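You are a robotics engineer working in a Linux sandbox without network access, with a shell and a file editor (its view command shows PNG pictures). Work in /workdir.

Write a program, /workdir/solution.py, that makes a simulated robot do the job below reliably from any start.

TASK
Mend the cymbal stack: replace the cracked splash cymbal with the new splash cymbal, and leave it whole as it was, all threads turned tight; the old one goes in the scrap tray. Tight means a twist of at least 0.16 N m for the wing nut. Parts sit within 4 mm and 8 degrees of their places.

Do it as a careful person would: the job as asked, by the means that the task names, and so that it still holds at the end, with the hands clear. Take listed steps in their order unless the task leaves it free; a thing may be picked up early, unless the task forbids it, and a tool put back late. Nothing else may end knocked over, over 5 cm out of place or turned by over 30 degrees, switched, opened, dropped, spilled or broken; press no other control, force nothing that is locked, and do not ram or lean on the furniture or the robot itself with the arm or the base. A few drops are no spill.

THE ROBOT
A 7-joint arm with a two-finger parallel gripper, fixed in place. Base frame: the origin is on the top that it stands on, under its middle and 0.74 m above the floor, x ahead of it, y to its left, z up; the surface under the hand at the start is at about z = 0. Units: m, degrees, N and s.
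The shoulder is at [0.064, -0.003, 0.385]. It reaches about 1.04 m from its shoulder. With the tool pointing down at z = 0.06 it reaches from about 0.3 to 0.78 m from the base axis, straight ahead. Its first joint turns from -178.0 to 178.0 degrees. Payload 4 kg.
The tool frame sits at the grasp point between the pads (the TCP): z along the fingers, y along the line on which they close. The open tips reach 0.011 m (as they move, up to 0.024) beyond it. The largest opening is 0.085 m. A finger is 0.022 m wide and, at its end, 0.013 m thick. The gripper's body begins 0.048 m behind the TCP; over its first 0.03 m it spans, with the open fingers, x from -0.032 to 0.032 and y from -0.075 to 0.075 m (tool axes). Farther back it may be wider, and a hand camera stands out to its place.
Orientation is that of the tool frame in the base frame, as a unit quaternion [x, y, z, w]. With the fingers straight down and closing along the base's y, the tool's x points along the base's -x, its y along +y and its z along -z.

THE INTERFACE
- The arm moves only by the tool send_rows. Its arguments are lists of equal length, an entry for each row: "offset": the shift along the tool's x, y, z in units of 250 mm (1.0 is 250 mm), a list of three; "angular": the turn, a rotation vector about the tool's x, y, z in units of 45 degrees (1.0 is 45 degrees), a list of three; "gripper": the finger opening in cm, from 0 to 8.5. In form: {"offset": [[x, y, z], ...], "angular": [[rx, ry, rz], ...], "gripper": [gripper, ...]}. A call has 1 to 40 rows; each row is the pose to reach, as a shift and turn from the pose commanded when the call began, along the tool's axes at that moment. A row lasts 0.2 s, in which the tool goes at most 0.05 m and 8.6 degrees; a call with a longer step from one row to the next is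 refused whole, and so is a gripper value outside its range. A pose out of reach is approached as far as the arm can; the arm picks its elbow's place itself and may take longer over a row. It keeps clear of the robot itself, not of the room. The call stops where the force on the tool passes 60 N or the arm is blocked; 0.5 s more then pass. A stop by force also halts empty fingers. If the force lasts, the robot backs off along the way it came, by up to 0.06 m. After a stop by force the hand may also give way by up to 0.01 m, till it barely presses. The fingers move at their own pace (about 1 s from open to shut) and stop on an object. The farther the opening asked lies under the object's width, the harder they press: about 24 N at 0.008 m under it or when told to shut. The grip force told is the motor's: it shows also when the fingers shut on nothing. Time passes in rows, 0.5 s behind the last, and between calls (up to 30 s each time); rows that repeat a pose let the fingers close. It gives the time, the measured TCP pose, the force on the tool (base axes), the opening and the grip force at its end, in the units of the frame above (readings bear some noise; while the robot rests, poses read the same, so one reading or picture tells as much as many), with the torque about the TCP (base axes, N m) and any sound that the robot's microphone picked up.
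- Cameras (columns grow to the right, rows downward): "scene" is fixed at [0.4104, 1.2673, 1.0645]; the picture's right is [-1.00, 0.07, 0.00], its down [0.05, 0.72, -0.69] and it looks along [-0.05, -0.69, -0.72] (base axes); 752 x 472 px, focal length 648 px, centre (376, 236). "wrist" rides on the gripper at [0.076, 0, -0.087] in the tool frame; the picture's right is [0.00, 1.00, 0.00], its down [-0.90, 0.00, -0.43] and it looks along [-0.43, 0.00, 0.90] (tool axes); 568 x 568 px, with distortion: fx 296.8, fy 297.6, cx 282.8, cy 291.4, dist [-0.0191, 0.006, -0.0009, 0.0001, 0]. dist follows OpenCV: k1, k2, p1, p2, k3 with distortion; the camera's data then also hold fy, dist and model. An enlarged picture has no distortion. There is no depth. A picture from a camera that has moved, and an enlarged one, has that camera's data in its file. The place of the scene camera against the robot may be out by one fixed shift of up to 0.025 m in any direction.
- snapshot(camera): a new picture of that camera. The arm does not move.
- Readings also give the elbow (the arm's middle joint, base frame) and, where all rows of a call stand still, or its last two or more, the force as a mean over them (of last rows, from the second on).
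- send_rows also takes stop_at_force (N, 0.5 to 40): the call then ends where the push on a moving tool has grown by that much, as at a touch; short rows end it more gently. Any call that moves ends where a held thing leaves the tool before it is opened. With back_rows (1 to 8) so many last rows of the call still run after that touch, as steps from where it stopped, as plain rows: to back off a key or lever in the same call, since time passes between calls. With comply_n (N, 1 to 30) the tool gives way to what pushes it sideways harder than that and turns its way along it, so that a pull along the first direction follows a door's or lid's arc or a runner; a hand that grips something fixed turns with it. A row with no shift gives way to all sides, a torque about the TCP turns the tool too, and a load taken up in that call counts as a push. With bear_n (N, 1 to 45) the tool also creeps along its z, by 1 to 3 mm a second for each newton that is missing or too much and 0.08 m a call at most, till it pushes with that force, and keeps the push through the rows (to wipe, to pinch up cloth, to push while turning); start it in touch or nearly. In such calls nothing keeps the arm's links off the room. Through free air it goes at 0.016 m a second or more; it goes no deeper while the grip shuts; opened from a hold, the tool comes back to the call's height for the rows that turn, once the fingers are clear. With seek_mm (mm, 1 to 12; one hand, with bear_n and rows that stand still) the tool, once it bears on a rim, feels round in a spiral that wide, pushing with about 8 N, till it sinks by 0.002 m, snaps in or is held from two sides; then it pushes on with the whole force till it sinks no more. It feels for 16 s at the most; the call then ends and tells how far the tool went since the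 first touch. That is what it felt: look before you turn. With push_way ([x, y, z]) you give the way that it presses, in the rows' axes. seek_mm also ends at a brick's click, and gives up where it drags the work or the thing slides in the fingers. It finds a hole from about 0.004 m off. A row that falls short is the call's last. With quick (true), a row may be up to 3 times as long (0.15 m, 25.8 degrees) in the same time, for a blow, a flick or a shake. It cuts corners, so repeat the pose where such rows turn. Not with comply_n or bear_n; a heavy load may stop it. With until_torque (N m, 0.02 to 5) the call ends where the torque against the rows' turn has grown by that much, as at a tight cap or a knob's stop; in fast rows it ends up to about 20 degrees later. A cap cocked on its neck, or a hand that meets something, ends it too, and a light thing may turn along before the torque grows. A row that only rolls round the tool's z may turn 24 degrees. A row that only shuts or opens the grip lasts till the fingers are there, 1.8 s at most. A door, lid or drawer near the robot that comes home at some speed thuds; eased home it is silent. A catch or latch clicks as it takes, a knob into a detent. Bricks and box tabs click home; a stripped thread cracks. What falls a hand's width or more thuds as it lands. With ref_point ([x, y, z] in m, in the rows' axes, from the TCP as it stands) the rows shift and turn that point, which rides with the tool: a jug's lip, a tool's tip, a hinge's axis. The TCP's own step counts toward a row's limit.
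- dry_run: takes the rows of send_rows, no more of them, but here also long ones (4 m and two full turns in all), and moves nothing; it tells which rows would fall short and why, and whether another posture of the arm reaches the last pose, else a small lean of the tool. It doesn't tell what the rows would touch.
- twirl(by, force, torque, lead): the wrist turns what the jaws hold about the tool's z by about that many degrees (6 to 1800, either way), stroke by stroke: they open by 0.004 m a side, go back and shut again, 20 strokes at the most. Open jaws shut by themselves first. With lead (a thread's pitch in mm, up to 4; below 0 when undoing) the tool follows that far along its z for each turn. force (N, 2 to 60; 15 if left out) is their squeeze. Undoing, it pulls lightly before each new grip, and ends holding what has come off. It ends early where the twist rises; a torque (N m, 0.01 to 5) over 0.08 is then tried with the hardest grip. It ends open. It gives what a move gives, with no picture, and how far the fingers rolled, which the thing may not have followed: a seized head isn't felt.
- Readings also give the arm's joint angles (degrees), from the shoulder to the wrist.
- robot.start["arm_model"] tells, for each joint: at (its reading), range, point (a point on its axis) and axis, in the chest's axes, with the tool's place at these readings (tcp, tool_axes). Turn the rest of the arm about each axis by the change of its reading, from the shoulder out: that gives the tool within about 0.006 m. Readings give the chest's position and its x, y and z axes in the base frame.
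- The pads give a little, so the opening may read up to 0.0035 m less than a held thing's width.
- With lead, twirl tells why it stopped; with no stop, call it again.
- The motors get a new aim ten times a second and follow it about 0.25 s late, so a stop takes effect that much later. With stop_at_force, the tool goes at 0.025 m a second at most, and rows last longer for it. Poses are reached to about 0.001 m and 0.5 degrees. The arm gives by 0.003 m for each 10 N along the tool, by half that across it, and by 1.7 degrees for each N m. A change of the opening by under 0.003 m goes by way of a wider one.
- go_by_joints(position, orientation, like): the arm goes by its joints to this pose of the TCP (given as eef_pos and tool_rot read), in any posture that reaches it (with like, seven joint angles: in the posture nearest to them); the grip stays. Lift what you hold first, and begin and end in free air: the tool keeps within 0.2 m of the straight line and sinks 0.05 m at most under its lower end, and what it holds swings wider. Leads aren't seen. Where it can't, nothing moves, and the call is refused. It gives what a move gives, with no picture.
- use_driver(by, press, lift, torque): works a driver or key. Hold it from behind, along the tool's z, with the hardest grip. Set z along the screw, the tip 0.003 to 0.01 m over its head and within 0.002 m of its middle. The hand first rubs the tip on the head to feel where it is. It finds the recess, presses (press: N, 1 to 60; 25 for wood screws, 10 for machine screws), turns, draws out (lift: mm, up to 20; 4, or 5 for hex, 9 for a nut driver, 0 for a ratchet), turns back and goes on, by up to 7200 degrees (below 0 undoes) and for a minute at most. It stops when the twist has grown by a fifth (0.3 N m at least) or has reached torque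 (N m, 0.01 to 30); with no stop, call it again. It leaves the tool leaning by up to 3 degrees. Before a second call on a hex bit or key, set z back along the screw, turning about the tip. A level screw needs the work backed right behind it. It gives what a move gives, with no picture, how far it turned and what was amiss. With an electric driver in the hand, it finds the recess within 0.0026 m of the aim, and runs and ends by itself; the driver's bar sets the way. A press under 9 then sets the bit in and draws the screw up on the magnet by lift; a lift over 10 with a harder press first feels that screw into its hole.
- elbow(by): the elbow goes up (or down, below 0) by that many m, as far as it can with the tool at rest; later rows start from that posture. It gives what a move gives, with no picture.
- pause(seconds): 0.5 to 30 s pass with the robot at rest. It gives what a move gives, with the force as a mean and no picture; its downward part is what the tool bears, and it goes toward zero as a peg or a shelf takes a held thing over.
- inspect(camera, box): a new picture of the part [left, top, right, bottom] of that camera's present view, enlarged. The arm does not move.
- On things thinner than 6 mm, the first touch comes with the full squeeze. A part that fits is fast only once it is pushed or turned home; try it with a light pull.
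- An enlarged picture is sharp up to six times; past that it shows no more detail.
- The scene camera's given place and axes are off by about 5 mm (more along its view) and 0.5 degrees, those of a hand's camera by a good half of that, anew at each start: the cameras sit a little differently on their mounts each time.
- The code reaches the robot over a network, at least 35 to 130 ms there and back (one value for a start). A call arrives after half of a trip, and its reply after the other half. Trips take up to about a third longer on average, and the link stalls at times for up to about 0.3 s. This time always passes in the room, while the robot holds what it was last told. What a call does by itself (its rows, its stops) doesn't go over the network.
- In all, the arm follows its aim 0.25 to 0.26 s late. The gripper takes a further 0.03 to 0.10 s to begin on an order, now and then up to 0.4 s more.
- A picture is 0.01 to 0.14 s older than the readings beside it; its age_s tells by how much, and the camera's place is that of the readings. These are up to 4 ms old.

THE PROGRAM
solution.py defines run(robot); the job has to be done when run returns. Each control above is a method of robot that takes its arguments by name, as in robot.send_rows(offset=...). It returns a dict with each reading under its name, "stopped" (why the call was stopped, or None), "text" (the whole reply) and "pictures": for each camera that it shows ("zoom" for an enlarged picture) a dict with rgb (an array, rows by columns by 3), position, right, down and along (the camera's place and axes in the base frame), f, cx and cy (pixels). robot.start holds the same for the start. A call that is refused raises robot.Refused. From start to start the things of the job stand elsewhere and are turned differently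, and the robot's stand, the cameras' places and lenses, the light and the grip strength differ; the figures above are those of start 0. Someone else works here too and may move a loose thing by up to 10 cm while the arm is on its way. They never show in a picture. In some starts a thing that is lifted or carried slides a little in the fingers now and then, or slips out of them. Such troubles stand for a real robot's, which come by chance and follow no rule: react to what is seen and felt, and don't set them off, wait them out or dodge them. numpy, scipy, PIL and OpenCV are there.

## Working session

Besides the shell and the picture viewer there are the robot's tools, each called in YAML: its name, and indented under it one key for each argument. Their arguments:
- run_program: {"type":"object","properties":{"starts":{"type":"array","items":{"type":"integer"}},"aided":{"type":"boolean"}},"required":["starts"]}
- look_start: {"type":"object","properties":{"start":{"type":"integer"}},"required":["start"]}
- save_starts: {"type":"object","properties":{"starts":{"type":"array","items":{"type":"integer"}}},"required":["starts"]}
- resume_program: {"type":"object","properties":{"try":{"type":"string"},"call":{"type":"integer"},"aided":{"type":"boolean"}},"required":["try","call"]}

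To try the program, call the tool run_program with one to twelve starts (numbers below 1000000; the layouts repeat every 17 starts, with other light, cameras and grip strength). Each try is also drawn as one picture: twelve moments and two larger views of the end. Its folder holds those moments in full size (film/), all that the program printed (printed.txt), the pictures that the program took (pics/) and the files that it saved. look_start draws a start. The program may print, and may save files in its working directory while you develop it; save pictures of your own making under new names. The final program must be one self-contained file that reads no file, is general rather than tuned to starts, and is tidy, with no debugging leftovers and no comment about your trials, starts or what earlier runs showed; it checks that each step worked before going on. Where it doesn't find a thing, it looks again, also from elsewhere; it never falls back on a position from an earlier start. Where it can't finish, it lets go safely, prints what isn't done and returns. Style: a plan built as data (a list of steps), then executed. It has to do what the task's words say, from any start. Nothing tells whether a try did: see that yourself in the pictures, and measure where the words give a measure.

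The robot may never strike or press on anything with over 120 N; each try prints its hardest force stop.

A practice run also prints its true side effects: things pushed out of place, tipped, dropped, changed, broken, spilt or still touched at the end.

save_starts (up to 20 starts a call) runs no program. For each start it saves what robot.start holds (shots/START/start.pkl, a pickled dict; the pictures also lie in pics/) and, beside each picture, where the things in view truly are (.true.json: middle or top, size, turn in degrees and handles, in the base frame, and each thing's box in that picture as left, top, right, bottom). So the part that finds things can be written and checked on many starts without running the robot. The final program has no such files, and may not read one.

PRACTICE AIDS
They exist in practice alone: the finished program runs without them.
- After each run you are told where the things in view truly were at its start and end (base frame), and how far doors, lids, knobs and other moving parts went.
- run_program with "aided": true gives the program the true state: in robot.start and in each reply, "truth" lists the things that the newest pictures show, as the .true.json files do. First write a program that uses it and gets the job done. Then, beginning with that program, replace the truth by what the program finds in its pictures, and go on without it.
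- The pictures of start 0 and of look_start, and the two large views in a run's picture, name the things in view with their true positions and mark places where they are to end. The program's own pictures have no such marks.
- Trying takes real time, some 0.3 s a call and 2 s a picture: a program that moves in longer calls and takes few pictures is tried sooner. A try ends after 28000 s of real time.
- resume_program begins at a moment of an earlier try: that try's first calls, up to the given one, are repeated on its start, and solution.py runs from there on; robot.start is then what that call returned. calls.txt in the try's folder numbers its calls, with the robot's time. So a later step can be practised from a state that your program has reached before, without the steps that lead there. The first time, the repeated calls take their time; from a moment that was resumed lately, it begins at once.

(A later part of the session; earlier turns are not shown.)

```bash
cd /workdir; cat src/c_view.py src/d_find.py; cat dev/probe.py dev/tr.sh dev/pics.py dev/sum.py; cat dev/lib.py
```

```text
# ----------------------------------------------------------------------------------------------
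# Pictures

def camera_pose(picture):
    axes = np.column_stack([picture[key] for key in ("right", "down", "along")])
    return np.array(picture["position"], float), Rotation.from_matrix(axes).as_matrix()


class View:
    """A picture with its camera, which rides on a mount (place, axes) on the pose (tcp, tool)."""

    def __init__(self, picture, mount, tcp=np.zeros(3), tool=np.eye(3)):
        self.rgb = np.asarray(picture["rgb"], np.float32)
        self.focal = np.array([picture["f"], picture.get("fy", picture["f"])], float)
        self.centre = np.array([picture["cx"], picture["cy"]], float)
        self.warp = np.array(picture.get("dist", np.zeros(5)), float)
        self.clear = np.pad(np.ones(np.subtract(self.rgb.shape[:2], 4), np.uint8), 2)
        self.tcp, self.tool = tcp, tool
        self.remount(mount)

    def remount(self, mount):
        self.place, self.axes = self.tcp + self.tool @ mount[0], self.tool @ mount[1]

    def project(self, points):
        local = (points - self.place) @ self.axes
        x, y = (np.clip(local[..., i] / np.maximum(local[..., 2], 1e-3), -2, 2) for i in (0, 1))
        k1, k2, p1, p2, k3 = self.warp
        r2 = x * x + y * y
        radial = 1 + r2 * (k1 + r2 * (k2 + r2 * k3))
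        bent = [x * radial + 2 * p1 * x * y + p2 * (r2 + 2 * x * x), y * radial + p1 * (r2 + 2 * y * y) + 2 * p2 * x * y]
        return np.stack(bent, axis=-1) * self.focal + self.centre

    def scale(self, points):
        """Pixels per metre at the points."""
        return self.focal[0] / np.maximum((points - self.place) @ self.axes[:, 2], 0.01)

    def hide(self, points):
        """Leaves out what a convex body covers."""
        cv2.fillConvexPoly(self.clear, cv2.convexHull(np.round(self.project(points)).astype(np.int32)), 0)

    def hull(self, points, count):
        """The outline of the convex body round the points, as seen from here."""
        order = cv2.convexHull(self.project(points).astype(np.float32), returnPoints=False)[:, 0]
        corners = points[np.r_[order, order[0]]]
        along = np.r_[0, np.cumsum(np.linalg.norm(np.diff(corners, axis=0), axis=1))]
        return np.column_stack([np.interp(np.linspace(0, along[-1], count, endpoint=False), along, line) for line in corners.T])

    def hide_hand(self, gap, margin=0.0015):
        """Leaves out the palm, and the pad, heel and link of each finger."""
        half, tip = gap / 2, TIP_REACH - 0.013 * (gap / 0.085) ** 3
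        bodies = [[(0.036, 0.0, 0.1, -0.064), (0.036, 0.0, 0.1, -0.08)],
                  [(0.011, half, half + 0.008, tip), (0.011, half, half + 0.014, tip - 0.04)],
                  [(0.0135, half, half + 0.04, tip - 0.034), (0.0135, half + 0.03 + 0.3 * half, 0.1, -0.07)],
                  [(0.0195, half, half + 0.02, tip - 0.04), (0.0195, 0.004 + 0.25 * half, 0.035 + half, -0.075)]]
        for side, body in itertools.product((1, -1), bodies):
            corners = [(sign * (x + margin), side * y, z + margin) for x, inner, outer, z in body
                       for sign in (1, -1) for y in (inner - margin, outer + margin)]
            self.hide(self.tcp + np.array(corners) @ self.tool.T)

    def sample(self, pixels, image=None):
        """Colours at a table of pixels, and whether each is in plain view."""
        u, v = pixels[..., 0].astype(np.float32), pixels[..., 1].astype(np.float32)
        colours = cv2.remap(self.rgb if image is None else image, u, v, cv2.INTER_LINEAR, borderMode=cv2.BORDER_REPLICATE)
        return colours, cv2.remap(self.clear, u, v, cv2.INTER_NEAREST) > 0

    def overhead(self, cells, z):
        """The picture as seen from straight above, true to scale at that height."""
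        return self.sample(self.project(np.dstack([cells, np.full(cells.shape[:2], z)])))

    def edges(self, outline, reach):
        """The strongest edge across each point of a closed outline, within reach: pixel, normal and strength."""
        pixels, scale = self.project(outline), self.scale(outline)
        along = np.roll(pixels, -1, axis=0) - np.roll(pixels, 1, axis=0)
        along /= np.linalg.norm(along, axis=1)[:, None] + 1e-9
        normals = along[:, ::-1] * [1, -1]
        normals *= np.sign(((pixels - pixels.mean(0)) * normals).sum())
        span = max(reach * np.median(scale), 2.0)
        steps = np.arange(-span - 2, span + 2.1, 0.5)
        probes = pixels[:, None] + steps[:, None] * normals[:, None]
        strips = [self.sample(probes + k * along[:, None]) for k in (-1.5, 0, 1.5)]
        colours = ndimage.gaussian_filter1d(np.mean([strip[0] for strip in strips], axis=0), 1.6, axis=1, order=1)
        slope = 2 * np.linalg.norm(colours, axis=2) * strips[1][1]
        peaks = (slope[:, 1:-1] >= slope[:, :-2]) & (slope[:, 1:-1] > slope[:, 2:]) & (np.abs(steps[1:-1]) <= span)
        rating = np.sqrt(slope[:, 1:-1]) * peaks * (1 - 0.4 * (steps[1:-1] / (span + 2)) ** 2)
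        rows, best = np.arange(len(pixels)), rating.argmax(axis=1) + 1
        before, peak, after = (slope[rows, best + k] for k in (-1, 0, 1))
        offset = steps[best] + 0.25 * (after - before) / np.maximum(2 * peak - before - after, 1e-6) * (rating.max(axis=1) > 0)
        strength = peak * (rating.max(axis=1) > 0) * (before * after > 0)
        return pixels + offset[:, None] * normals, normals, strength, strips[1][1][:, len(steps) // 2]


def grid(centre, half, cell):
    steps = np.arange(-half, half + cell / 2, cell)
    return np.dstack(np.meshgrid(centre[0] + steps, centre[1] + steps))


def circle(centre, radius, axes=np.eye(3), count=120):
    angles = np.linspace(0, 2 * np.pi, count, endpoint=False)
    return centre + radius * np.column_stack([np.cos(angles), np.sin(angles)]) @ axes[:, :2].T


def tint(colours):
    """Hue in degrees (red is 0), saturation and brightness."""
    hsv = cv2.cvtColor(np.ascontiguousarray(colours, np.float32) / 255, cv2.COLOR_RGB2HSV)
    return (hsv[..., 0] + 90) % 360 - 90, hsv[..., 1], hsv[..., 2]


def painted(colours, paint):
    """Where the colours are those of a paint: a range of hue, and a least saturation."""
    hue, saturation, brightness = tint(colours)
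    return (hue > paint[0]) & (hue < paint[1]) & (saturation > paint[2]) & (brightness > 0.1)


def grain(colours, clear):
    """The direction across the edge in each cell, as a doubled angle; its size is near 1 on a plain edge."""
    down, right = np.gradient(cv2.GaussianBlur(np.sqrt(colours), (0, 0), 0.8), axis=(0, 1))
    slope = right + 1j * down
    return (slope ** 2).sum(2) / ((np.abs(slope) ** 2).sum(2) + 0.25 ** 2) * clear


def offsets(reach, cell):
    return grid((0, 0), (math.ceil(reach / cell) + 1) * cell, cell) @ [1, 1j]


def band(distance, low, high, cell):
    return np.clip(np.minimum(distance - low, high - distance) / cell + 0.5, 0, 1)


def ring_pattern(radius, cell):
    spots = offsets(radius + cell, cell)
    return band(np.abs(spots), radius - cell, radius + cell, cell) * np.exp(2j * np.angle(spots))


def wing_pattern(heading, cell):
    way = np.exp(1j * math.radians(heading))
    spots = offsets(WING_RADIUS, cell) / way
    return (-way ** 2 * band(np.abs(spots.real), HUB_RADIUS + 0.002, WING_RADIUS - 0.001, cell)
            * band(np.abs(spots.imag), WING_THICKNESS / 2 - cell, WING_THICKNESS / 2 + cell, cell))


def match(field, pattern):
    """For each cell, how well the pattern round it agrees with the field (1 is fully)."""
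    pattern = pattern / np.abs(pattern).sum()
    return sum(cv2.filter2D(part(field).astype(np.float32), -1, part(pattern).astype(np.float32), borderType=cv2.BORDER_CONSTANT)
               for part in (np.real, np.imag))


def fit_outlines(outlines, guess, spread, reaches, noise=0.0003):
    """Fits outlines to the edges in their pictures.

    outlines(values) lists (view, points, swell); guess and spread tell what is known of the values beforehand.
    Gives the values, their uncertainty, and for each outline the share of it that lies on an edge.
    """
    values = np.array(guess, float)
    for reach in reaches:
        found = [view.edges(points, reach) for view, points, _ in outlines(values)]

        def gaps(trial):
            return [((view.project(points) - pixels) * normals).sum(1) / view.scale(points) + swell
                    for (view, points, swell), (pixels, normals, _, _) in zip(outlines(trial), found)]

        weights = np.concatenate([np.clip((strength - 1.5) / 6, 0, 1) for _, _, strength, _ in found])
        width = max(reach / 4, noise)
        for _ in range(4):
            miss = np.concatenate(gaps(values))
            jac = np.column_stack([np.concatenate(gaps(values + 0.01 * step)) - miss for step in np.diag(spread)]) / 0.01
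            trust = weights / (1 + (miss / width) ** 2) ** 2 / (3 * width) ** 2
            information = jac.T @ (jac * trust[:, None]) + np.eye(len(values))
            values = values - spread * np.linalg.solve(information, jac.T @ (trust * miss) + (values - guess) / spread)
    shares = [((np.abs(gap) < 2 * noise) & (strength > 3) & seen).sum() / max(seen.sum(), 0.3 * len(seen))
              for gap, (_, _, strength, seen) in zip(gaps(values), found)]
    return values, spread * np.sqrt(np.diag(np.linalg.inv(information))), shares


# ----------------------------------------------------------------------------------------------
# Finding things

RED, GOLD, BRONZE, BLUE = (-25, 14, 0.28), (28, 62, 0.5), (15, 45, 0.3), (205, 245, 0.35)


@dataclass
class Sighting:
    place: np.ndarray
    score: float
    heading: float = 0.0


@dataclass(frozen=True)
class Round:
    """A round thing seen from above: its edges (radius, height), and a ring (inner, outer, height) of its paint."""
    rims: tuple
    cell: float
    paint: tuple = None
    patch: tuple = None

    def scores(self, view, cells, base):
        """For each cell, how likely the thing stands there at that height, and how it would be turned."""
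        score = np.mean([match(grain(*view.overhead(cells, base + z)), ring_pattern(radius, self.cell))
                         for radius, z in self.rims], axis=0)
        if self.paint:
            inner, outer, z = self.patch
            colours, clear = view.overhead(cells, base + z)
            share = match(painted(colours, self.paint) & clear, band(np.abs(offsets(outer, self.cell)), inner, outer, self.cell))
            score *= np.clip(0.3 + share / 0.4, 0, 1)
        return score, np.zeros_like(score)

    def spot(self, view, near, half, base=0.0, taken=()):
        """The best place for the thing within a square, away from the taken (place, radius)."""
        cells = grid(near, half + max(max(self.rims)[0], WING_RADIUS) + 3 * self.cell, self.cell)
        score, heading = self.scores(view, cells, base)
        score[np.abs(cells - near[:2]).max(axis=2) > half] = 0
        for place, radius in taken:
            score[np.linalg.norm(cells - place[:2], axis=2) < radius] = 0
        best = np.unravel_index(score.argmax(), score.shape)
        return Sighting(at(cells[best], base), float(score[best]), float(heading[best]))

    def refine(self, view, place):
        """The place to a fraction of a millimetre."""
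        def outlines(values):
            return [(view, circle(at(values, place[2] + z), radius), values[2]) for radius, z in self.rims]
        values = fit_outlines(outlines, [*place[:2], 0], np.array([0.003, 0.003, 0.0003]), (0.002, 0.0012, 0.0008))[0]
        return at(values, place[2])


class Winged(Round):
    """A round thing with two wings."""

    def scores(self, view, cells, base):
        field = grain(*view.overhead(cells, base + NUT_HEIGHT - 0.002))
        headings = np.arange(0, 180, 6)
        wings = np.array([match(field, wing_pattern(heading, self.cell)) for heading in headings])
        return 0.6 * super().scores(view, cells, base)[0] + 0.4 * wings.max(axis=0), headings[wings.argmax(axis=0)]


SPLASH_RIM = 2 * SHEET - SPLASH_HEIGHT
NEW_LOOK = Round(((SPLASH_RADIUS, SPLASH_RIM),), 0.002, GOLD, (0.025, 0.07, -0.01))
OLD_LOOK = Round(((SPLASH_RADIUS, SPLASH_RIM),), 0.002, BRONZE, (0.025, 0.07, -0.01))
FELT_LOOK = Round(((FELT_RADIUS, FELT_HEIGHT), (FELT_BORE, FELT_HEIGHT)), 0.001, RED, (0.007, 0.017, FELT_HEIGHT))
SEATED_FELT_LOOK = dataclasses.replace(FELT_LOOK, rims=FELT_LOOK.rims[:1])
CHIME_LOOK = Round(((CHIME_RADIUS, CHIME_HEIGHT),), 0.001)
NUT_LOOK = Winged(((HUB_RADIUS, HUB_HEIGHT), (NUT_BORE, HUB_HEIGHT)), 0.0007)
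STACK_LOOK = Round(((CHIME_RADIUS, CHIME_SEAT + CHIME_HEIGHT), (SPLASH_RADIUS, SPLASH_SEAT + SPLASH_RIM)), 0.002,
                   RED, (0.011, 0.02, NUT_SEAT))


def calibrate(views, mount, place):
    """The hand camera's mount and the axis of the stack, from pictures of the stack taken all round it."""
    def shifted(values):
        return mount[0] + values[:3], turn(values[3:6]) @ mount[1]

    def outlines(values):
        for view in views:
            view.remount(shifted(values))
        return [(view, circle(at(values[6 + 3 * i:], z), radius), values[8 + 3 * i])
                for view in views for i, (radius, z) in enumerate(STACK_LOOK.rims)]

    seen = np.concatenate([STACK_LOOK.spot(view, place, 0.024).place[:2] for view in views])
    rough = np.linalg.lstsq(np.vstack([np.c_[np.eye(2), -view.tool[:2, :2]] for view in views]), seen, rcond=None)[0]
    guess = np.r_[rough[2:], np.zeros(4), rough[:2], 0, rough[:2], 0]
    spread = np.r_[[0.0035] * 3, [0.35] * 3, [0.005, 0.005, 0.0002] * 2]
    values, _, shares = fit_outlines(outlines, guess, spread, (0.005, 0.003, 0.002, 0.001, 0.0006), 0.00015)
    return shifted(values), at((values[6:8] + values[9:11]) / 2, 0.0), np.mean(shares)


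def disc(radius):
    return cv2.getStructuringElement(cv2.MORPH_ELLIPSE, (2 * radius + 1,) * 2)


def reshaped(mask, operation, radius):
    return cv2.morphologyEx(mask.astype(np.uint8), operation, disc(radius)) > 0


def regions(mask, least):
    labels, count = ndimage.label(mask)
    return [labels == i + 1 for i in np.flatnonzero(np.bincount(labels.ravel(), minlength=count + 1)[1:] >= least)]


def map_table(views, stack):
    """Cells round the stack, and for each: bare table, open floor, or covered by the printed chart that stands there."""
    cells = grid(stack, 0.75, Room.CELL)
    around = np.abs(np.linalg.norm(cells - stack[:2], axis=2) - 0.14) < 0.04
    table, floor, chart = np.zeros((3, *around.shape), bool)
    for view in views:
        colours, clear = view.overhead(cells, 0.0)
        tone = np.log(cv2.GaussianBlur(colours, (0, 0), 0.7) + 6)
        shades = np.dstack([tone[..., :2] - tone[..., 1:], tone[..., 1]])
        sample = shades[around & clear][::5]
        if len(sample) < 100:
            continue
        alike = np.linalg.norm(sample[:, None, :2] - sample[:, :2], axis=2) < 0.04
        shades -= np.median(sample[alike[alike.sum(1).argmax()]], axis=0)
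        warmth, slope = shades[..., :2].sum(2), np.hypot(*np.gradient(shades[..., 2]))
        plain = clear & (np.linalg.norm(shades[..., :2], axis=2) < 0.1) & (slope < 0.07)
        for region in regions(reshaped(plain, cv2.MORPH_OPEN, 1), 100):
            if (region & around).sum() > 40:
                table |= region
        floor |= reshaped(clear & (warmth > 0.4), cv2.MORPH_OPEN, 2)
        pale = clear & (warmth > 0.1) & (warmth < 0.42) & (shades[..., 2] > -0.15)
        for region in regions(reshaped(pale, cv2.MORPH_OPEN, 1), 200):
            board = ndimage.binary_fill_holes(reshaped(region, cv2.MORPH_CLOSE, 3))
            inside = reshaped(board, cv2.MORPH_ERODE, 3)
            if inside.sum() > 300 and (slope[inside] > 0.1).mean() > 0.1:
                chart |= board
    chart = ndimage.binary_propagation(chart & reshaped(table, cv2.MORPH_DILATE, 6), mask=chart)
    chart = reshaped(chart, cv2.MORPH_CLOSE, 14) & ~reshaped(table, cv2.MORPH_OPEN, 6)
    return cells, table & ~chart, floor, chart


def spot_tray(views, near, half=0.6):
    """The middle and heading of the tray, and the share of it that is seen blue."""
    cell = 0.003
    cells = grid(near, half, cell)
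    blue, other = np.zeros((2, *cells.shape[:2]), bool)
    for view in views:
        colours, clear = view.overhead(cells, TRAY_RIM)
        paint = painted(colours, BLUE) & painted(view.overhead(cells, TRAY_FLOOR)[0], BLUE)
        blue |= clear & paint
        other |= clear & ~paint & ~behind_platform(view, np.dstack([cells, np.full(cells.shape[:2], TRAY_RIM)]))
    evidence = np.where(blue & ~other, 1, np.where(other & ~blue, -1, 0)).astype(np.float32)
    best = (0.0, np.array(near[:2]), 0.0)
    for heading in range(0, 90, 3):
        spots = offsets(1.45 * TRAY_HALF, cell) * np.exp(-1j * math.radians(heading))
        score = match(evidence, 1.0 * (np.maximum(np.abs(spots.real), np.abs(spots.imag)) < TRAY_HALF))
        if score.max() > best[0]:
            best = (float(score.max()), cells[score > score.max() - 0.004].mean(0), heading)
    return Sighting(at(best[1], 0.0), best[0], best[2])


def behind_platform(view, points):
    """Where the robot's own platform is in the line of sight."""
    k = (PLATFORM[1, 2] - points[..., 2:]) / (view.place[2] - points[..., 2:])
    crossing = (points + k * (view.place - points))[..., :2]
    return ((crossing > PLATFORM[0, :2] - 0.015) & (crossing < PLATFORM[1, :2] + 0.015)).all(axis=-1)




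# ---- development probe ----
import pickle as _pk, json as _json, sys as _sys, time as _time, traceback as _tb
_run = run
class _Spy:
    def __init__(s, robot):
        s._r = robot; s.start = robot.start; s.Refused = robot.Refused; s.n = 0; s.f = open('trace.txt', 'w'); s.meta = []; s.t = 0; s.truth = {}; s.gos = []; s.last = robot.start
    def __getattr__(s, name):
        fn = getattr(s._r, name)
        def call(**kw):
            fr = _sys._getframe(1); who = []; job = None
            while fr:
                if fr.f_code.co_name not in ('send', 'call', 'run', '<listcomp>', '<genexpr>', 'bring', 'travel') and fr.f_globals is globals(): who.append(fr.f_code.co_name)
                if isinstance(fr.f_locals.get('self'), Job): job = fr.f_locals['self']
                fr = fr.f_back
            who = '>'.join(who[::-1])
            try: o = fn(**kw)
            except s.Refused as e:
                s.f.write(f'REFUSED {who} {name} {e}\n'); s.f.flush(); raise
            s.n += 1; o0 = o
            if 'time' not in o: o = dict(s.last, pictures=o.get('pictures'), truth=o.get('truth'), text='')
            s.last = o; s.t = o['time']
            R = Rotation.from_quat(o['tool_rot']).as_matrix()
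            ex = [l[:110] for l in o['text'].split('\n') if l and not l.startswith(('time', 'eef_pos', 'tool_rot', 'ft_force', 'torque', 'finger_gap', 'gripper_force', 'joint angles', 'elbow', 'chest', 'joints allow', 'truth', 'mean force'))]
            F = o.get('mean force', o['ft_force'])
            line = f"{s.n} {o['time']:.0f} {who} {np.round(np.array(o['eef_pos'])*1e3,1).tolist()} h{heading_of(R[:,1]):.0f} F{np.round(F,1).tolist()} T{o['torque'][2]} g{o['finger_gap']*1e3:.1f}/{o['gripper_force']:.0f}"
            if name == 'go_by_joints': line += f" q{np.round(o['joint angles']).astype(int).tolist()} dq{np.abs(np.array(o['joint angles'])-kw['like']).max():.0f}"
            if o.get('pictures') and name in ('snapshot', 'inspect'):
                pic = list(o['pictures'].values())[0]
                tr = o.get('truth') or []
                s.meta.append(dict(n=s.n, who=who, cam=list(o['pictures'])[0], tcp=o['eef_pos'], rot=o['tool_rot'], gap=o['finger_gap'], truth=tr, f=pic['f'], cx=pic['cx'],
                                   mount=[m.tolist() for m in job.eye.mount] if job and hasattr(job, 'eye') else None, rod=None if job is None or getattr(job, 'rod', None) is None else job.rod.tolist(),
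                                   hold=None if job is None or getattr(job, 'hold', None) is None else [job.hold.part.name, job.hold.bore.tolist(), job.hold.axes.tolist(), job.hold.side]))
                _json.dump(s.meta, open('meta.json', 'w'))
                line += ' PIC' + str(len(s.meta) - 1) + ' ' + ' '.join(f"{t['name'].split()[-1 if 'spl' not in t['name'] else 0]}{np.round(np.array(t.get('centre',t.get('top')))*1e3).astype(int).tolist()}/{t.get('tilt')}" for t in tr if any(k in t['name'] for k in ('splash', 'felt', 'chime', 'nut')))
            s.f.write(line + ' ' + ' | '.join(ex) + '\n'); s.f.flush()
            return o0
        return call
def run(robot):
    spy = _Spy(robot)
    _spot = Round.spot
    def spot(self, *a, **k):
        r = _spot(self, *a, **k); spy.f.write(f'   spot r{self.rims[0][0]*1e3:.0f} {np.round(r.place*1e3,1).tolist()} {r.score:.2f} {r.heading}\n'); return r
    Round.spot = spot
    _go = Arm.go
    def go(self, *a, **k):
        room = self.planner.room
        if room.cells is not None and not hasattr(spy, 'mapped'):
            spy.mapped = 1; _pk.dump(dict(cells=room.cells[0, 0], table_margin=room.table_margin.astype('f4'), tall_distance=room.tall_distance.astype('f4'), unseen=room.unseen.astype('f4'), start={k: v for k, v in robot.start.items() if k != 'pictures'}), open('room.pkl', 'wb'))
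        spy.gos.append(dict(n=spy.n, things=dict(room.things), tray=room.tray, wall=room.wall, load=self.planner.load, joints=self.joints, stations=[(x.poses, x.cost) for x in a[0]], k=k, a=a[1:])); _pk.dump(spy.gos, open('gos.pkl', 'wb'))
        t = _time.process_time(); r = _go(self, *a, **k); spy.f.write(f'   go cost {r.cost:.1f} of {len(a[0])} cpu {_time.process_time()-t:.1f}\n'); return r
    Arm.go = go
    _sh = Job.sight_hold
    def sh(self):
        r = _sh(self); spy.f.write(f'   sight {self.hold.part.name} ' + ('None' if r is None else str(np.round((r.bore - self.hold.bore) * 1e3, 1).tolist())) + '\n'); return r
    Job.sight_hold = sh
    _init = Trouble.__init__
    def init(self, *a): _init(self, *a); spy.f.write(f'   TROUBLE {a}\n')
    Trouble.__init__ = init
    try: _run(spy)
    except Exception: print(_tb.format_exc()[-900:]); spy.f.write(_tb.format_exc())
    spy.f.close()
#!/bin/bash
# tr.sh run from to [exclude-regex]
awk -v a=$2 -v b=$3 '{ if ($1 ~ /^[0-9]+$/) n=$1; if (n>=a && n<=b) print }' /workdir/runs/$1/trace.txt | grep -vE "${4:-zzzz}" | sed -E 's/>shift>move|>move|>go>go/ /; s/stopped in row ([0-9]+): the (force|torque).*/STOP\1/; s/ PIC([0-9]+) .*/ PIC\1/; s/, /,/g; s/  +/ /g' | cut -c1-${W:-170}
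import sys; sys.path.insert(0,'/workdir/dev')
from lib import *
f='/workdir/runs/'+sys.argv[1]; meta=runpics(f); idx=[int(a) for a in sys.argv[2].split(',')]
size=int(sys.argv[3]) if len(sys.argv)>3 else 480
ims=[]
for i in idx:
    im=cv2.imread(meta[i]['file'])[...,::-1]; ims.append(cv2.resize(im,(size,int(size*im.shape[0]/im.shape[1])),interpolation=cv2.INTER_AREA))
    print(i,meta[i]['who'],(meta[i]['tcp']*1e3).round(1),[(t['name'],(np.array(t.get('centre',t.get('top')))*1e3).round(1).tolist(),t.get('tilt')) for t in meta[i]['truth'] if any(k in t['name'] for k in ('splash','felt','chime','nut'))])
tile(ims,min(len(ims),max(1,1600//size)),labels=idx)
import sys,glob,re,collections
import numpy as np
for f in sorted(glob.glob('/workdir/runs/'+sys.argv[1])):
    try: L=open(f+'/trace.txt').read().split('\n')
    except Exception: print(f,'no trace'); continue
    out=[]; probes=0; seats=0; tw=[]; fmax=(0,''); extra=collections.Counter(); tare=[]; strokes=0; zend=0
    def flush():
        global probes,seats
        if probes or seats: out.append(f'p{probes}s{seats}')
        probes=seats=0
    for l in L:
        if l.startswith('   sight'):
            m=re.search(r'sight (.*) (\[.*\]|None)',l); 
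            if m.group(1)[-5:]!='chime' or not probes or 1: out.append(m.group(1).split()[-1][:2]+m.group(2).replace(' ',''))
        elif 'TROUBLE' in l: flush(); out.append('!'+l[13:50].strip("',)"))
        elif 'Traceback' in l or 'REFUSED' in l: out.append(l[:90])
        m=re.match(r'(\d+) (\d+) (\S+) \[(.*?)\] h\S+ F\[(.*?)\] T(\S+) g(\S+)(.*)',l)
        if not m: continue
        who=m.group(3); F=np.array(eval(m.group(5))); 
        if np.hypot(*F[:2])>fmax[0]: fmax=(np.hypot(*F[:2]),m.group(1)+who.split('>')[1])
        if 'thread>lift' in who: probes+=1
        if re.search(r'seat>shift',who): seats+=1
        if 'leave_rim' in who or 'stack>grip' in who or 'start_thread' in who: flush()
        if 'nip_up>twist' in who: tw.append(float(m.group(6))); zend=eval(m.group(4))[2]
        if 'set_nut_on>twist' in who: tare.append(float(m.group(6)))
        for x in m.group(8).split('|'):
            if re.search('leant|heard|sound|thud|crack\\b|click|hardest|left the',x) and 'PIC' not in x: extra[re.sub(r'\d+','#',x.strip())[:45]]+=1
    print(f[-11:],' '.join(out),f'| tw {np.mean(tw[-4:]):.2f} z{zend}' if tw else '',f'lat {fmax[0]:.0f}@{fmax[1]}',dict(extra) or '')
import glob,pickle,sys,os,time
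src=''.join(open(f).read() for f in sorted(glob.glob('/workdir/src/[a-y]_*.py')))
exec(compile(src,'sol','exec'))
np.set_printoptions(precision=2,suppress=True,linewidth=200)
def logs():
    for s in range(17):
        d=pickle.load(open(glob.glob(f'/workdir/runs/01[78]_start{s}/log.pkl')[0],'rb')); T={}
        for e in d['log']:
            for t in e['truth']: T.setdefault(t['name'],t)
        yield s,d,T
CAMERA_PLACE=np.array([0.076,0,-0.087]); CAMERA_AXES=np.array([[0.0, -0.9029, -0.4299], [1.0, 0.0, 0.0], [0.0, -0.4299, 0.9029]])
NOM=(CAMERA_PLACE,Rotation.from_matrix(CAMERA_AXES).as_matrix())
def mkview(e,mount=NOM):
    v=View(e['pic'],mount,e['tcp'],e['tool']); v.hide_hand(e['gap']); return v
def tile(ims,n,path='/workdir/v/m.png',labels=None):
    ims=[np.ascontiguousarray(np.clip(m,0,255).astype(np.uint8)[...,::-1]) for m in ims]
    H=max(m.shape[0] for m in ims); W=max(m.shape[1] for m in ims)
    ims=[np.pad(m,((0,H-m.shape[0]),(0,W-m.shape[1]),(0,0))) for m in ims]
    for i,m in enumerate(ims): cv2.putText(m,str(labels[i] if labels else i),(3,14),0,0.5,(0,0,255),1)
    while len(ims)%n: ims.append(np.zeros_like(ims[0]))
    cv2.imwrite(path,np.vstack([np.hstack(ims[i:i+n]) for i in range(0,len(ims),n)]))
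def dots(im,px,col=(0,255,0)):
    for p in np.round(px).astype(int).reshape(-1,2):
        if 0<=p[0]<im.shape[1] and 0<=p[1]<im.shape[0]: im[max(p[1]-1,0):p[1]+1,max(p[0]-1,0):p[0]+1]=col
import json
def loadpic(path):
    d=json.load(open(path.replace('.png','.json'))); d['rgb']=cv2.imread(path)[...,::-1].copy(); return d
def fileview(path,gap,mount=NOM):
    pic=loadpic(path); p,A=camera_pose(pic); tool=A@NOM[1].T
    v=View(pic,mount,p-tool@NOM[0],tool); v.hide_hand(gap); return v
def runpics(folder):
    meta=json.load(open(folder+'/meta.json')); calls=open(folder+'/calls.txt').read()
    files=sorted(f for f in glob.glob(folder+'/pics/*.png') if not os.path.basename(f).startswith('000'))
    files.sort(key=lambda f:int(os.path.basename(f).split('_')[0]))
    assert len(files)==len(meta),(len(files),len(meta))
    for m,f in zip(meta,files):
        m['file']=f; m['tcp']=np.array(m['tcp']); m['tool']=Rotation.from_quat(m['rot']).as_matrix()
        m['T']={}
        for t in m['truth']: m['T'].setdefault(t['name'],[]).append(t)
    return meta
def metaview(m,mount=None):
    pic=loadpic(m['file']); v=View(pic,mount or [np.array(x) for x in m['mount']],m['tcp'],m['tool']); v.hide_hand(m['gap']); return v

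def roomof(folder):
    M=runpics(folder); vs=[metaview(m) for m in M if m['who'].endswith('survey>look_down>look')]
    rod=np.array([m['rod'] for m in M if m['rod']][0])
    for view in vs: view.hide(np.vstack([circle(at(rod, z), SPLASH_RADIUS + 0.006, count=24) for z in (0.085, 0.115)]))
    room=Room(); maps=map_table(vs,rod); room.chart(*maps)
    return room,vs,maps,rod
def loadgo(folder,i=-1):
    g=pickle.load(open(folder+'/gos.pkl','rb'))[i]; room=roomof(folder)[0]
    start=pickle.load(open('/workdir/shots/%d/start.pkl'%(int(folder.split('start')[1])%17),'rb'))
    room.things,room.tray,room.wall=g['things'],g['tray'],g['wall']; pl=Planner(Chain(start),room); pl.load=g['load']
    return pl,g
class Fake:
    def __init__(s,st): s.start=st
def jobof(folder):
    room,vs,maps,rod=roomof(folder); M=runpics(folder)
    job=Job(Fake(pickle.load(open('/workdir/shots/%d/start.pkl'%(int(folder.split('start')[1])%17),'rb'))))
    job.room.chart(*maps); job.rod=rod; job.note_stack(); job.note_tray(spot_tray(vs,rod))
    job.note(NEW,at([t for m in M for t in m['truth'] if t['name']=='new splash cymbal'][0]['centre'],HOLDER_SEAT))
    q,_=job.planner.chain.postures(np.array([at(rod,0.3)]),np.array([facing(heading_of(rod))]),np.array([0])); job.arm.joints=q[0]
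    return job
```

```bash
cd /workdir; ls runs | tail -14; python3 dev/sum.py '024_*' | cut -c1-900
```

```text
023_start48
023_start49
024_start51
024_start52
024_start53
024_start54
024_start55
024_start56
024_start57
024_start58
024_start59
024_start60
024_start61
024_start62
024_start51 sp[-0.1,-0.0,0.0] fe[0.4,-0.2,-0.5] ch[-0.4,-0.3,1.2] ch[-0.1,-0.0,0.1] nu[0.2,-0.1,-0.7] | tw 0.28 z161.0 lat 5@63unscrew 
024_start52 sp[-0.9,0.8,0.0] fe[0.2,0.1,-0.9] ch[0.5,0.5,1.8] ch[-0.3,0.0,0.6] nu[0.5,0.2,-0.6] | tw 0.24 z161.8 lat 6@60unscrew 
024_start53 sp[-1.2,-0.2,0.0] fe[0.1,-0.1,0.1] p0s1 ch[-1.0,-0.6,1.7] ch[-0.2,-0.1,0.5] nu[0.1,-0.0,-0.0] p1s0 | tw 0.23 z160.6 lat 7@286tighten 
024_start54 sp[-2.3,-0.2,0.0] p0s1 fe[0.4,-0.0,-0.6] ch[-0.1,-0.5,2.0] ch[0.0,-0.1,-0.0] nu[0.1,-0.0,-0.1] | tw 0.25 z160.9 lat 6@33unscrew 
024_start55 sp[0.3,0.6,0.0] fe[0.3,0.1,-0.1] ch[0.3,0.4,3.1] ch[-0.2,0.3,0.4] p0s1 nu[-0.4,0.0,0.4] p1s0 | tw 0.24 z160.8 lat 6@321tighten 
024_start56 sp[-1.7,-0.1,0.0] p0s1 fe[-0.6,0.0,0.7] p0s3 chNone chNone ch[1.4,1.4,-3.9] p20s0 !the chime does not go over the rod ch[-2.6,0.3,5.5] chNone chNone chNone chNone chNone chNone p20s0 !the chime does not go over the rod chNone p20s0 !the chime does not go over the rod chNone p20s0 !the chime does not go over the rod chNone p20s0 !the chime does not go over the rod  lat 5@88unscrew 
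024_start57 sp[-2.4,0.7,0.0] p4s1 !the fingers missed the middle felt !no clear way for the arm !no clear way for the arm !no clear way for the arm !no clear way for the arm  lat 5@78unscrew 
024_start58 sp[0.3,0.7,0.0] fe[-0.0,0.1,-0.6] ch[-1.5,0.6,1.8] ch[-0.1,0.0,0.4] p0s1 nu[-0.1,0.1,-0.7] p20s0 !the wing nut does not go over the rod nu[0.2,0.0,-0.2] p5s0 | tw 0.23 z161.6 lat 6@455tighten 
024_start59 sp[-0.2,0.4,0.0] fe[-0.2,-0.0,0.1] ch[0.0,0.2,1.9] ch[-0.2,0.0,0.3] nu[-0.0,-0.0,0.1] | tw 0.24 z161.8 lat 7@309tighten 
024_start60 sp[0.3,0.4,0.0] p0s1 fe[0.5,-0.0,-0.8] ch[0.1,-0.3,3.4] ch[-0.0,0.0,0.1] nu[0.3,-0.0,-0.8] p20s0 !the wing nut does not go over the rod nu[0.2,-0.0,-0.2] | tw 0.23 z160.7 lat 5@57unscrew 
024_start61 !no clear way for the arm !no clear way for the arm !no clear way for the arm !no clear way for the arm !no clear way for the arm Traceback (most recent call last):  lat 5@80unscrew 
024_start62 sp[0.0,0.3,0.0] fe[-0.0,-0.2,0.1] ch[-0.6,0.1,2.3] ch[-0.2,-0.1,0.2] nu[0.2,-0.2,-0.3] | tw 0.35 z160.9 lat 5@262start_thread 
```

```bash
cd /workdir; grep -nE "TROUBLE|sight |PIC" runs/024_start56/trace.txt | sed -E 's/attempt>//; s/, /,/g' | cut -c1-330 | sed -n 8,50p
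```

```text
30:17 57 unscrew>grip_nut>look_down>look [422.8,307.3,270.9] h30 F[0.6,0.3,0.0] T0.0 g85.3/0 PIC7 new[297,186,74]/0 chime[396,353,131]/0 felt[396,353,129]/0 nut[396,353,147]/0 cracked[396,353,101]/0 
32:18 57 unscrew>grip_nut>look [422.8,307.3,270.9] h30 F[0.6,0.3,0.0] T0.0 g85.3/0 PIC8 new[297,186,74]/0 chime[396,353,131]/0 felt[396,353,129]/0 nut[396,353,147]/0 cracked[396,353,101]/0 
131:113 233 take_dish>confirm>look [321.6,421.6,191.6] h-43 F[-0.1,1.0,0.2] T0.0 g22.2/0 PIC9 new[297,186,74]/0 felt[396,354,115]/0 chime[396,353,131]/0 felt[396,353,129]/0 nut[546,228,12]/0 cracked[396,354,101]/0 
149:129 265 take_knob>confirm>look [396.1,354.0,199.0] h-60 F[-0.6,-0.9,0.5] T0.0 g51.9/0 PIC10 new[297,186,74]/0 felt[396,353,115]/0 chime[644,207,10]/0 felt[644,206,8]/0 nut[546,228,12]/0 cracked[396,354,101]/0 
166:144 304 take_dish>confirm>look [295.4,412.5,142.4] h-31 F[0.0,0.2,-1.3] T0.0 g22.0/0 PIC11 new[297,186,74]/0 chime[644,207,10]/0 felt[644,206,8]/0 nut[546,228,12]/0 cracked[396,354,101]/0 
175:152 324 scrap>look [564.8,485.1,151.6] h150 F[-0.2,-0.2,-2.2] T0.01 g2.0/27 PIC12 new[297,186,74]/0 chime[644,207,10]/0 felt[644,206,8]/0 nut[546,228,12]/0 cracked[621,453,120]/31 
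180:157 337 check_tray>look [529.9,505.7,143.4] h150 F[0.1,-1.2,-0.4] T0.02 g29.8/0 PIC13 new[297,186,74]/0 felt[447,528,6]/0 chime[644,207,10]/0 felt[644,206,8]/0 nut[546,228,12]/0 cracked[646,439,13]/0 
185:160 341 take_dish>locate>look_down>look [332.3,183.9,333.1] h90 F[0.7,0.7,-0.3] T0.0 g29.8/0 PIC14 felt[396,353,101]/0 new[297,186,74]/0 felt[447,528,6]/0 chime[644,207,10]/0 felt[644,206,8]/0 nut[546,228,12]/0 cracked[646,439,13]/0 
191:164 350 take_dish>confirm>look [235.7,283.7,115.7] h122 F[-0.1,0.1,0.6] T0.0 g21.3/0 PIC15 new[297,186,74]/0 felt[447,528,6]/0 chime[644,207,10]/0 felt[644,206,8]/0 nut[546,228,12]/0 cracked[646,439,13]/0 
202:174 367 stack>look [330.2,383.5,184.3] h-26 F[0.8,0.7,-1.3] T-0.01 g2.3/27 PIC16 felt[396,353,101]/0 new[395,353,183]/7 felt[447,528,6]/0 chime[644,207,10]/0 felt[644,206,8]/0 nut[546,228,12]/0 cracked[646,439,13]/0 
204:175 367 stack>thread>sh>sight_hold>look [330.2,383.5,184.3] h-26 F[0.8,0.7,-1.3] T-0.01 g2.3/27 PIC17 felt[396,353,101]/0 new[395,353,183]/7 felt[447,528,6]/0 chime[644,207,10]/0 felt[644,206,8]/0 nut[546,228,12]/0 cracked[646,439,13]/0 
205:   sight new splash [-1.7,-0.1,0.0]
234:203 407 take_knob>locate>look_down>look [465.2,496.5,251.9] h30 F[-0.1,0.4,0.4] T-0.01 g22.1/0 PIC18 felt[396,353,101]/0 new[396,354,101]/0 felt[447,528,6]/0 chime[644,207,10]/0 felt[644,206,8]/0 nut[546,228,12]/0 cracked[646,439,13]/0 
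239:206 410 take_knob>confirm>look [446.9,528.6,89.7] h30 F[-0.9,-0.6,-0.5] T0.01 g52.2/0 PIC19 felt[396,353,101]/0 new[396,354,101]/0 felt[447,528,6]/0 chime[644,207,10]/0 felt[644,206,8]/0 nut[546,228,12]/0 cracked[646,439,13]/0 
247:213 421 stack>look [395.9,353.8,215.5] h60 F[-1.2,0.2,0.3] T0.0 g36.6/20 PIC20 new[396,354,101]/0 felt[396,354,197]/0 chime[644,207,10]/0 felt[644,206,8]/0 nut[546,228,12]/0 cracked[646,439,13]/0 
249:214 421 stack>thread>sh>sight_hold>look [395.9,353.8,215.5] h60 F[-1.2,0.2,0.3] T0.0 g36.6/20 PIC21 felt[396,353,101]/0 new[396,354,101]/0 felt[396,354,197]/0 chime[644,207,10]/0 felt[644,206,8]/0 nut[546,228,12]/0 cracked[646,439,13]/0 
250:   sight middle felt [-0.6,0.0,0.7]
289:252 468 take_dish>locate>look_down>look [614.5,184.7,252.0] h-60 F[0.1,0.8,-0.3] T0.0 g51.9/0 PIC22 new[396,354,101]/0 felt[396,353,115]/0 chime[644,207,10]/0 felt[644,206,8]/0 nut[546,228,12]/0 cracked[646,439,13]/0 
294:255 474 take_dish>confirm>look [594.6,293.1,72.7] h-60 F[0.2,-1.2,0.7] T-0.02 g22.0/0 PIC23 new[396,354,101]/0 felt[396,353,115]/0 chime[644,207,10]/0 felt[644,206,8]/0 nut[546,228,12]/0 cracked[646,439,13]/0 
304:264 490 stack>look [345.7,390.2,211.4] h-36 F[-0.3,0.2,-1.6] T-0.01 g2.5/28 PIC24 new[396,354,101]/0 felt[396,353,115]/0 chime[396,349,198]/2 felt[400,347,198]/6 nut[546,228,12]/0 cracked[646,439,13]/0 
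306:265 490 stack>thread>sh>sight_hold>look [345.7,390.2,211.4] h-36 F[-0.3,0.2,-1.6] T-0.01 g2.5/28 PIC25 new[396,354,101]/0 felt[396,353,115]/0 chime[396,349,198]/2 felt[400,347,198]/6 nut[546,228,12]/0 cracked[646,439,13]/0 
307:   sight chime None
335:293 520 stack>thread>felt_lies_flat>sh>sight_hold>look [347.0,392.6,166.0] h-37 F[-0.1,0.2,-1.9] T0.0 g2.5/27 PIC26 new[396,354,101]/0 felt[396,353,115]/0 chime[397,352,153]/2 felt[401,350,155]/2 nut[546,228,12]/0 cracked[646,439,13]/0 
336:   sight chime None
338:295 522 stack>thread>sh>sight_hold>look [346.9,392.2,175.4] h-37 F[0.0,0.3,-0.8] T-0.02 g2.5/27 PIC27 new[396,354,101]/0 felt[396,353,115]/0 chime[397,351,163]/2 felt[400,350,162]/3 nut[546,228,12]/0 cracked[646,439,13]/0 
339:   sight chime [1.4,1.4,-3.9]
422:   TROUBLE ('the chime does not go over the rod',)
425:379 597 stack>look [347.9,387.0,209.5] h-37 F[0.2,-0.3,-1.4] T0.0 g2.5/28 PIC28 new[396,354,101]/0 felt[396,353,115]/0 chime[398,346,197]/2 felt[401,345,196]/3 nut[546,228,12]/0 cracked[646,439,13]/0 
427:380 597 stack>thread>sh>sight_hold>look [347.9,387.0,209.5] h-37 F[0.2,-0.3,-1.4] T0.0 g2.5/28 PIC29 new[396,354,101]/0 felt[396,353,115]/0 chime[398,346,197]/2 felt[401,345,196]/3 nut[546,228,12]/0 cracked[646,439,13]/0 
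428:   sight chime [-2.6,0.3,5.5]
437:389 607 stack>thread>felt_lies_flat>sh>sight_hold>look [345.9,391.8,163.3] h-37 F[0.3,2.5,-0.3] T0.14 g2.5/27 PIC30 new[396,354,101]/0 felt[396,353,115]/0 chime[396,352,151]/2 felt[400,350,154]/17 nut[546,228,12]/0 cracked[646,439,13]/0 
438:   sight chime None
440:391 608 stack>thread>sh>sight_hold>look [345.3,390.6,173.8] h-37 F[0.0,0.0,-1.8] T0.01 g2.5/27 PIC31 new[396,354,101]/0 felt[396,353,115]/0 chime[395,350,161]/2 felt[397,351,159]/2 nut[546,228,12]/0 cracked[646,439,13]/0 
441:   sight chime None
450:400 618 stack>thread>felt_lies_flat>sh>sight_hold>look [345.4,391.9,163.5] h-37 F[0.8,0.2,-0.4] T0.05 g2.5/27 PIC32 new[396,354,101]/0 felt[396,353,115]/0 chime[395,352,151]/2 felt[396,352,149]/2 nut[546,228,12]/0 cracked[646,439,13]/0 
451:   sight chime None
453:402 620 stack>thread>sh>sight_hold>look [344.9,392.3,174.5] h-37 F[0.1,-0.2,-1.7] T0.03 g2.5/28 PIC33 new[396,354,101]/0 felt[396,353,115]/0 chime[395,352,162]/2 felt[397,352,160]/2 nut[546,228,12]/0 cracked[646,439,13]/0 
454:   sight chime None
464:412 630 stack>thread>felt_lies_flat>sh>sight_hold>look [345.7,394.6,163.7] h-37 F[-0.6,0.5,-1.2] T0.0 g2.5/28 PIC34 new[396,354,101]/0 felt[396,353,115]/0 chime[396,354,151]/2 felt[397,354,149]/2 nut[546,228,12]/0 cracked[646,439,13]/0 
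465:   sight chime None
467:414 632 stack>thread>sh>sight_hold>look [344.4,393.9,174.4] h-37 F[-0.3,-0.3,-1.3] T0.02 g2.1/27 PIC35 new[396,354,101]/0 felt[396,353,115]/0 chime[396,349,160]/2 felt[397,349,158]/2 nut[546,228,12]/0 cracked[646,439,13]/0 
468:   sight chime None
547:   TROUBLE ('the chime does not go over the rod',)
```

```bash
cd /workdir; dev/tr.sh 024_start56 110 145; dev/tr.sh 024_start56 250 268;  python3 dev/pics.py 024_start56 22,23,25,27,29,31,33,35 400 >/dev/null
```

```text
110 228 attempt>take_dish [433.3,307.2,215.8] h-13 F[-0.2,0.7,-0.3] T0.01 g22.2/0 q[55,52,-1,72,27,84,6] dq0 
111 232 attempt>take_dish [320.7,421.9,259.3] h-43 F[-0.4,0.6,-0.5] T-0.01 g22.2/0 q[87,67,2,64,50,105,-52] dq2 
112 233 attempt>take_dish [321.6,421.6,191.6] h-43 F[-0.1,1.0,0.2] T0.0 g22.2/0 q[87,74,2,62,49,102,-55] dq2 
 go cost 0.4 of 102 cpu 0.8
113 233 attempt>take_dish>confirm>look [321.6,421.6,191.6] h-43 F[-0.1,1.0,0.2] T0.0 g22.2/0 PIC9
114 234 attempt>take_dish [324.5,417.7,159.1] h-42 F[0.4,0.6,0.0] T0.02 g22.2/0 
115 236 attempt>take_dish [328.9,413.8,148.1] h-43 F[-0.1,0.1,0.7] T0.02 g22.2/0 
116 236 attempt>take_dish>settle [330.0,414.6,149.0] h-42 F[0.4,0.0,0.0] T-0.05 g22.2/0 
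117 237 attempt>take_dish>settle [329.8,413.5,148.1] h-43 F[0.0,0.3,0.7] T0.03 g22.2/0 
118 239 attempt>take_dish [355.0,390.7,149.2] h-43 F[0.6,-0.4,-0.4] T0.01 g22.2/0 
119 242 attempt>take_dish [353.0,391.9,141.8] h-43 F[0.5,0.6,0.2] T0.0 g2.9/28 
120 244 attempt>take_dish>lift [354.4,392.1,221.6] h-43 F[0.5,0.1,-1.4] T0.01 g2.9/28 
121 248 attempt>park [617.9,239.8,133.0] h-52 F[0.3,-0.8,-1.1] T0.02 g2.9/27 q[46,65,1,72,55,66,-43] dq1 
 go cost 11.3 of 48 cpu 0.8
122 251 attempt>park>sink [617.5,239.0,58.6] h-52 F[-0.1,-0.3,-0.9] T-0.01 g2.9/28 
123 253 attempt>park>sink [618.3,240.5,50.6] h-52 F[-0.4,0.1,0.9] T-0.02 g2.9/28 STOP7
124 258 attempt>park>leave_rim [584.2,282.8,28.0] h-52 F[-0.2,0.3,-0.1] T0.01 g12.7/0 
125 259 attempt>park>leave_rim [584.3,281.3,68.8] h-52 F[0.3,0.7,0.2] T0.0 g12.7/0 
126 260 attempt>take_knob [584.4,281.2,69.0] h-52 F[-0.0,0.1,0.4] T0.01 g51.9/0 
127 262 attempt>take_knob [584.6,281.3,260.3] h-52 F[0.5,-1.0,-0.5] T0.02 g51.9/0 q[51,54,0,69,50,78,-34] dq1 
128 265 attempt>take_knob [396.1,354.0,199.0] h-60 F[-0.6,-0.9,0.5] T0.0 g51.9/0 q[46,37,-1,95,1,48,-17] dq1 
 go cost 1.4 of 12 cpu 0.1
129 265 attempt>take_knob>confirm>look [396.1,354.0,199.0] h-60 F[-0.6,-0.9,0.5] T0.0 g51.9/0 PIC10
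130 266 attempt>take_knob [396.2,352.9,164.8] h-60 F[-0.9,0.4,0.3] T-0.01 g51.9/0 
131 268 attempt>take_knob [396.2,353.1,132.5] h-60 F[-0.2,0.5,-0.3] T-0.04 g51.9/0 
132 269 attempt>take_knob>settle [396.0,353.1,134.2] h-60 F[-0.4,0.9,0.0] T0.0 g51.9/0 
133 271 attempt>take_knob>shut_on>grip [396.0,353.1,134.3] h-60 F[-0.0,0.2,0.2] T-0.03 g37.9/26 
134 273 attempt>take_knob>lift [397.8,352.5,210.3] h-60 F[0.2,1.2,0.1] T0.03 g37.9/26 
135 279 attempt>park [446.4,528.1,84.8] h-135 F[0.0,0.1,0.1] T0.0 g37.9/26 q[54,66,2,54,-2,60,-98] dq2 
 go cost 1.5 of 240 cpu 0.7
136 281 attempt>park>sink [446.6,529.2,39.8] h-135 F[-0.3,0.3,-0.2] T-0.01 g37.9/26 
137 284 attempt>park>sink [446.8,528.2,25.3] h-135 F[0.8,0.5,0.1] T0.0 g37.9/26 STOP11
138 285 attempt>park>grip [446.8,528.2,25.3] h-135 F[-0.1,0.4,0.2] T-0.02 g52.0/0 
139 287 attempt>park [446.5,528.9,89.8] h-135 F[0.2,0.0,-0.9] T0.01 g52.0/0 
140 288 attempt>take_dish [446.6,528.9,89.6] h-135 F[0.2,0.0,0.1] T0.03 g22.0/0 
141 291 attempt>take_dish [446.1,528.1,260.0] h-135 F[0.2,0.3,0.6] T0.02 g22.0/0 q[55,55,3,45,-3,80,-97] dq0 
142 303 attempt>take_dish [295.3,412.2,259.8] h-29 F[-0.7,0.4,0.2] T0.0 g22.0/0 q[93,73,-1,75,63,110,118] dq1 
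143 304 attempt>take_dish [295.4,412.5,142.4] h-31 F[0.0,0.2,-1.3] T0.0 g22.0/0 q[93,88,-1,64,62,108,114] dq1 
 go cost 2.3 of 204 cpu 1.5
144 304 attempt>take_dish>confirm>look [295.4,412.5,142.4] h-31 F[0.0,0.2,-1.3] T0.0 g22.0/0 PIC11
145 305 attempt>take_dish [300.8,408.0,113.1] h-31 F[0.5,0.0,-0.2] T0.02 g22.0/0 
250 462 attempt>stack [397.2,353.2,219.0] h60 F[0.7,-0.7,-0.7] T0.0 g51.9/0 
251 468 attempt>take_dish>locate>look_down [614.5,184.7,252.0] h-60 F[0.1,0.8,-0.3] T0.0 g51.9/0 q[19,44,1,69,-1,66,12] dq1 
 go cost 3.2 of 12 cpu 0.1
252 468 attempt>take_dish>locate>look_down>look [614.5,184.7,252.0] h-60 F[0.1,0.8,-0.3] T0.0 g51.9/0 PIC22
 spot r54 [644.1,207.5,0.0] 0.97 0.0
253 470 attempt>take_dish [614.5,184.8,251.9] h-60 F[-0.1,-0.1,-0.2] T0.02 g22.0/0 
254 474 attempt>take_dish [594.6,293.1,72.7] h-60 F[0.2,-1.2,0.7] T-0.02 g22.0/0 q[50,77,1,53,46,77,-42] dq1 
 go cost 7.1 of 102 cpu 0.7
255 474 attempt>take_dish>confirm>look [594.6,293.1,72.7] h-60 F[0.2,-1.2,0.7] T-0.02 g22.0/0 PIC23
256 475 attempt>take_dish [597.6,290.9,44.0] h-60 F[0.5,0.8,-0.1] T-0.08 g22.0/0 
257 476 attempt>take_dish [599.3,284.4,32.0] h-60 F[-0.6,0.2,-0.1] T-0.01 g22.0/0 
258 477 attempt>take_dish>settle [599.3,284.4,32.2] h-60 F[-0.3,0.0,1.1] T-0.01 g22.0/0 
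259 479 attempt>take_dish [617.4,255.2,33.4] h-60 F[-0.6,0.8,-0.8] T-0.02 g22.0/0 
260 484 attempt>take_dish [621.3,247.2,54.6] h-60 F[-0.2,-0.5,0.8] T-0.02 g2.5/28 
261 486 attempt>take_dish>lift [620.0,248.4,125.5] h-60 F[-1.0,0.2,-1.0] T-0.03 g2.5/28 
262 488 attempt>stack [619.2,248.4,260.5] h-60 F[0.7,0.5,-1.1] T0.02 g2.5/28 q[47,58,3,61,45,82,-30] dq1 
263 490 attempt>stack [345.7,390.2,211.4] h-36 F[-0.3,0.2,-1.6] T-0.01 g2.5/28 q[86,66,2,78,54,93,-60] dq2 
 go cost 1.7 of 51 cpu 0.6
264 490 attempt>stack>look [345.7,390.2,211.4] h-36 F[-0.3,0.2,-1.6] T-0.01 g2.5/28 PIC24
 spot r19 [396.4,353.0,109.0] 0.61 0.0
265 490 attempt>stack>thread>sh>sight_hold>look [345.7,390.2,211.4] h-36 F[-0.3,0.2,-1.6] T-0.01 g2.5/28 PIC25
 sight chime None
266 493 attempt>stack>thread>sink [346.3,390.8,178.1] h-37 F[0.4,0.5,-0.8] T0.0 g2.5/27 
267 494 attempt>stack>thread>settle [346.3,390.7,177.8] h-37 F[-0.1,0.2,-1.5] T0.0 g2.5/27 
268 495 attempt>stack>thread>settle [346.3,391.0,175.8] h-36 F[-0.7,0.5,-0.9] T0.02 g2.5/27 
```

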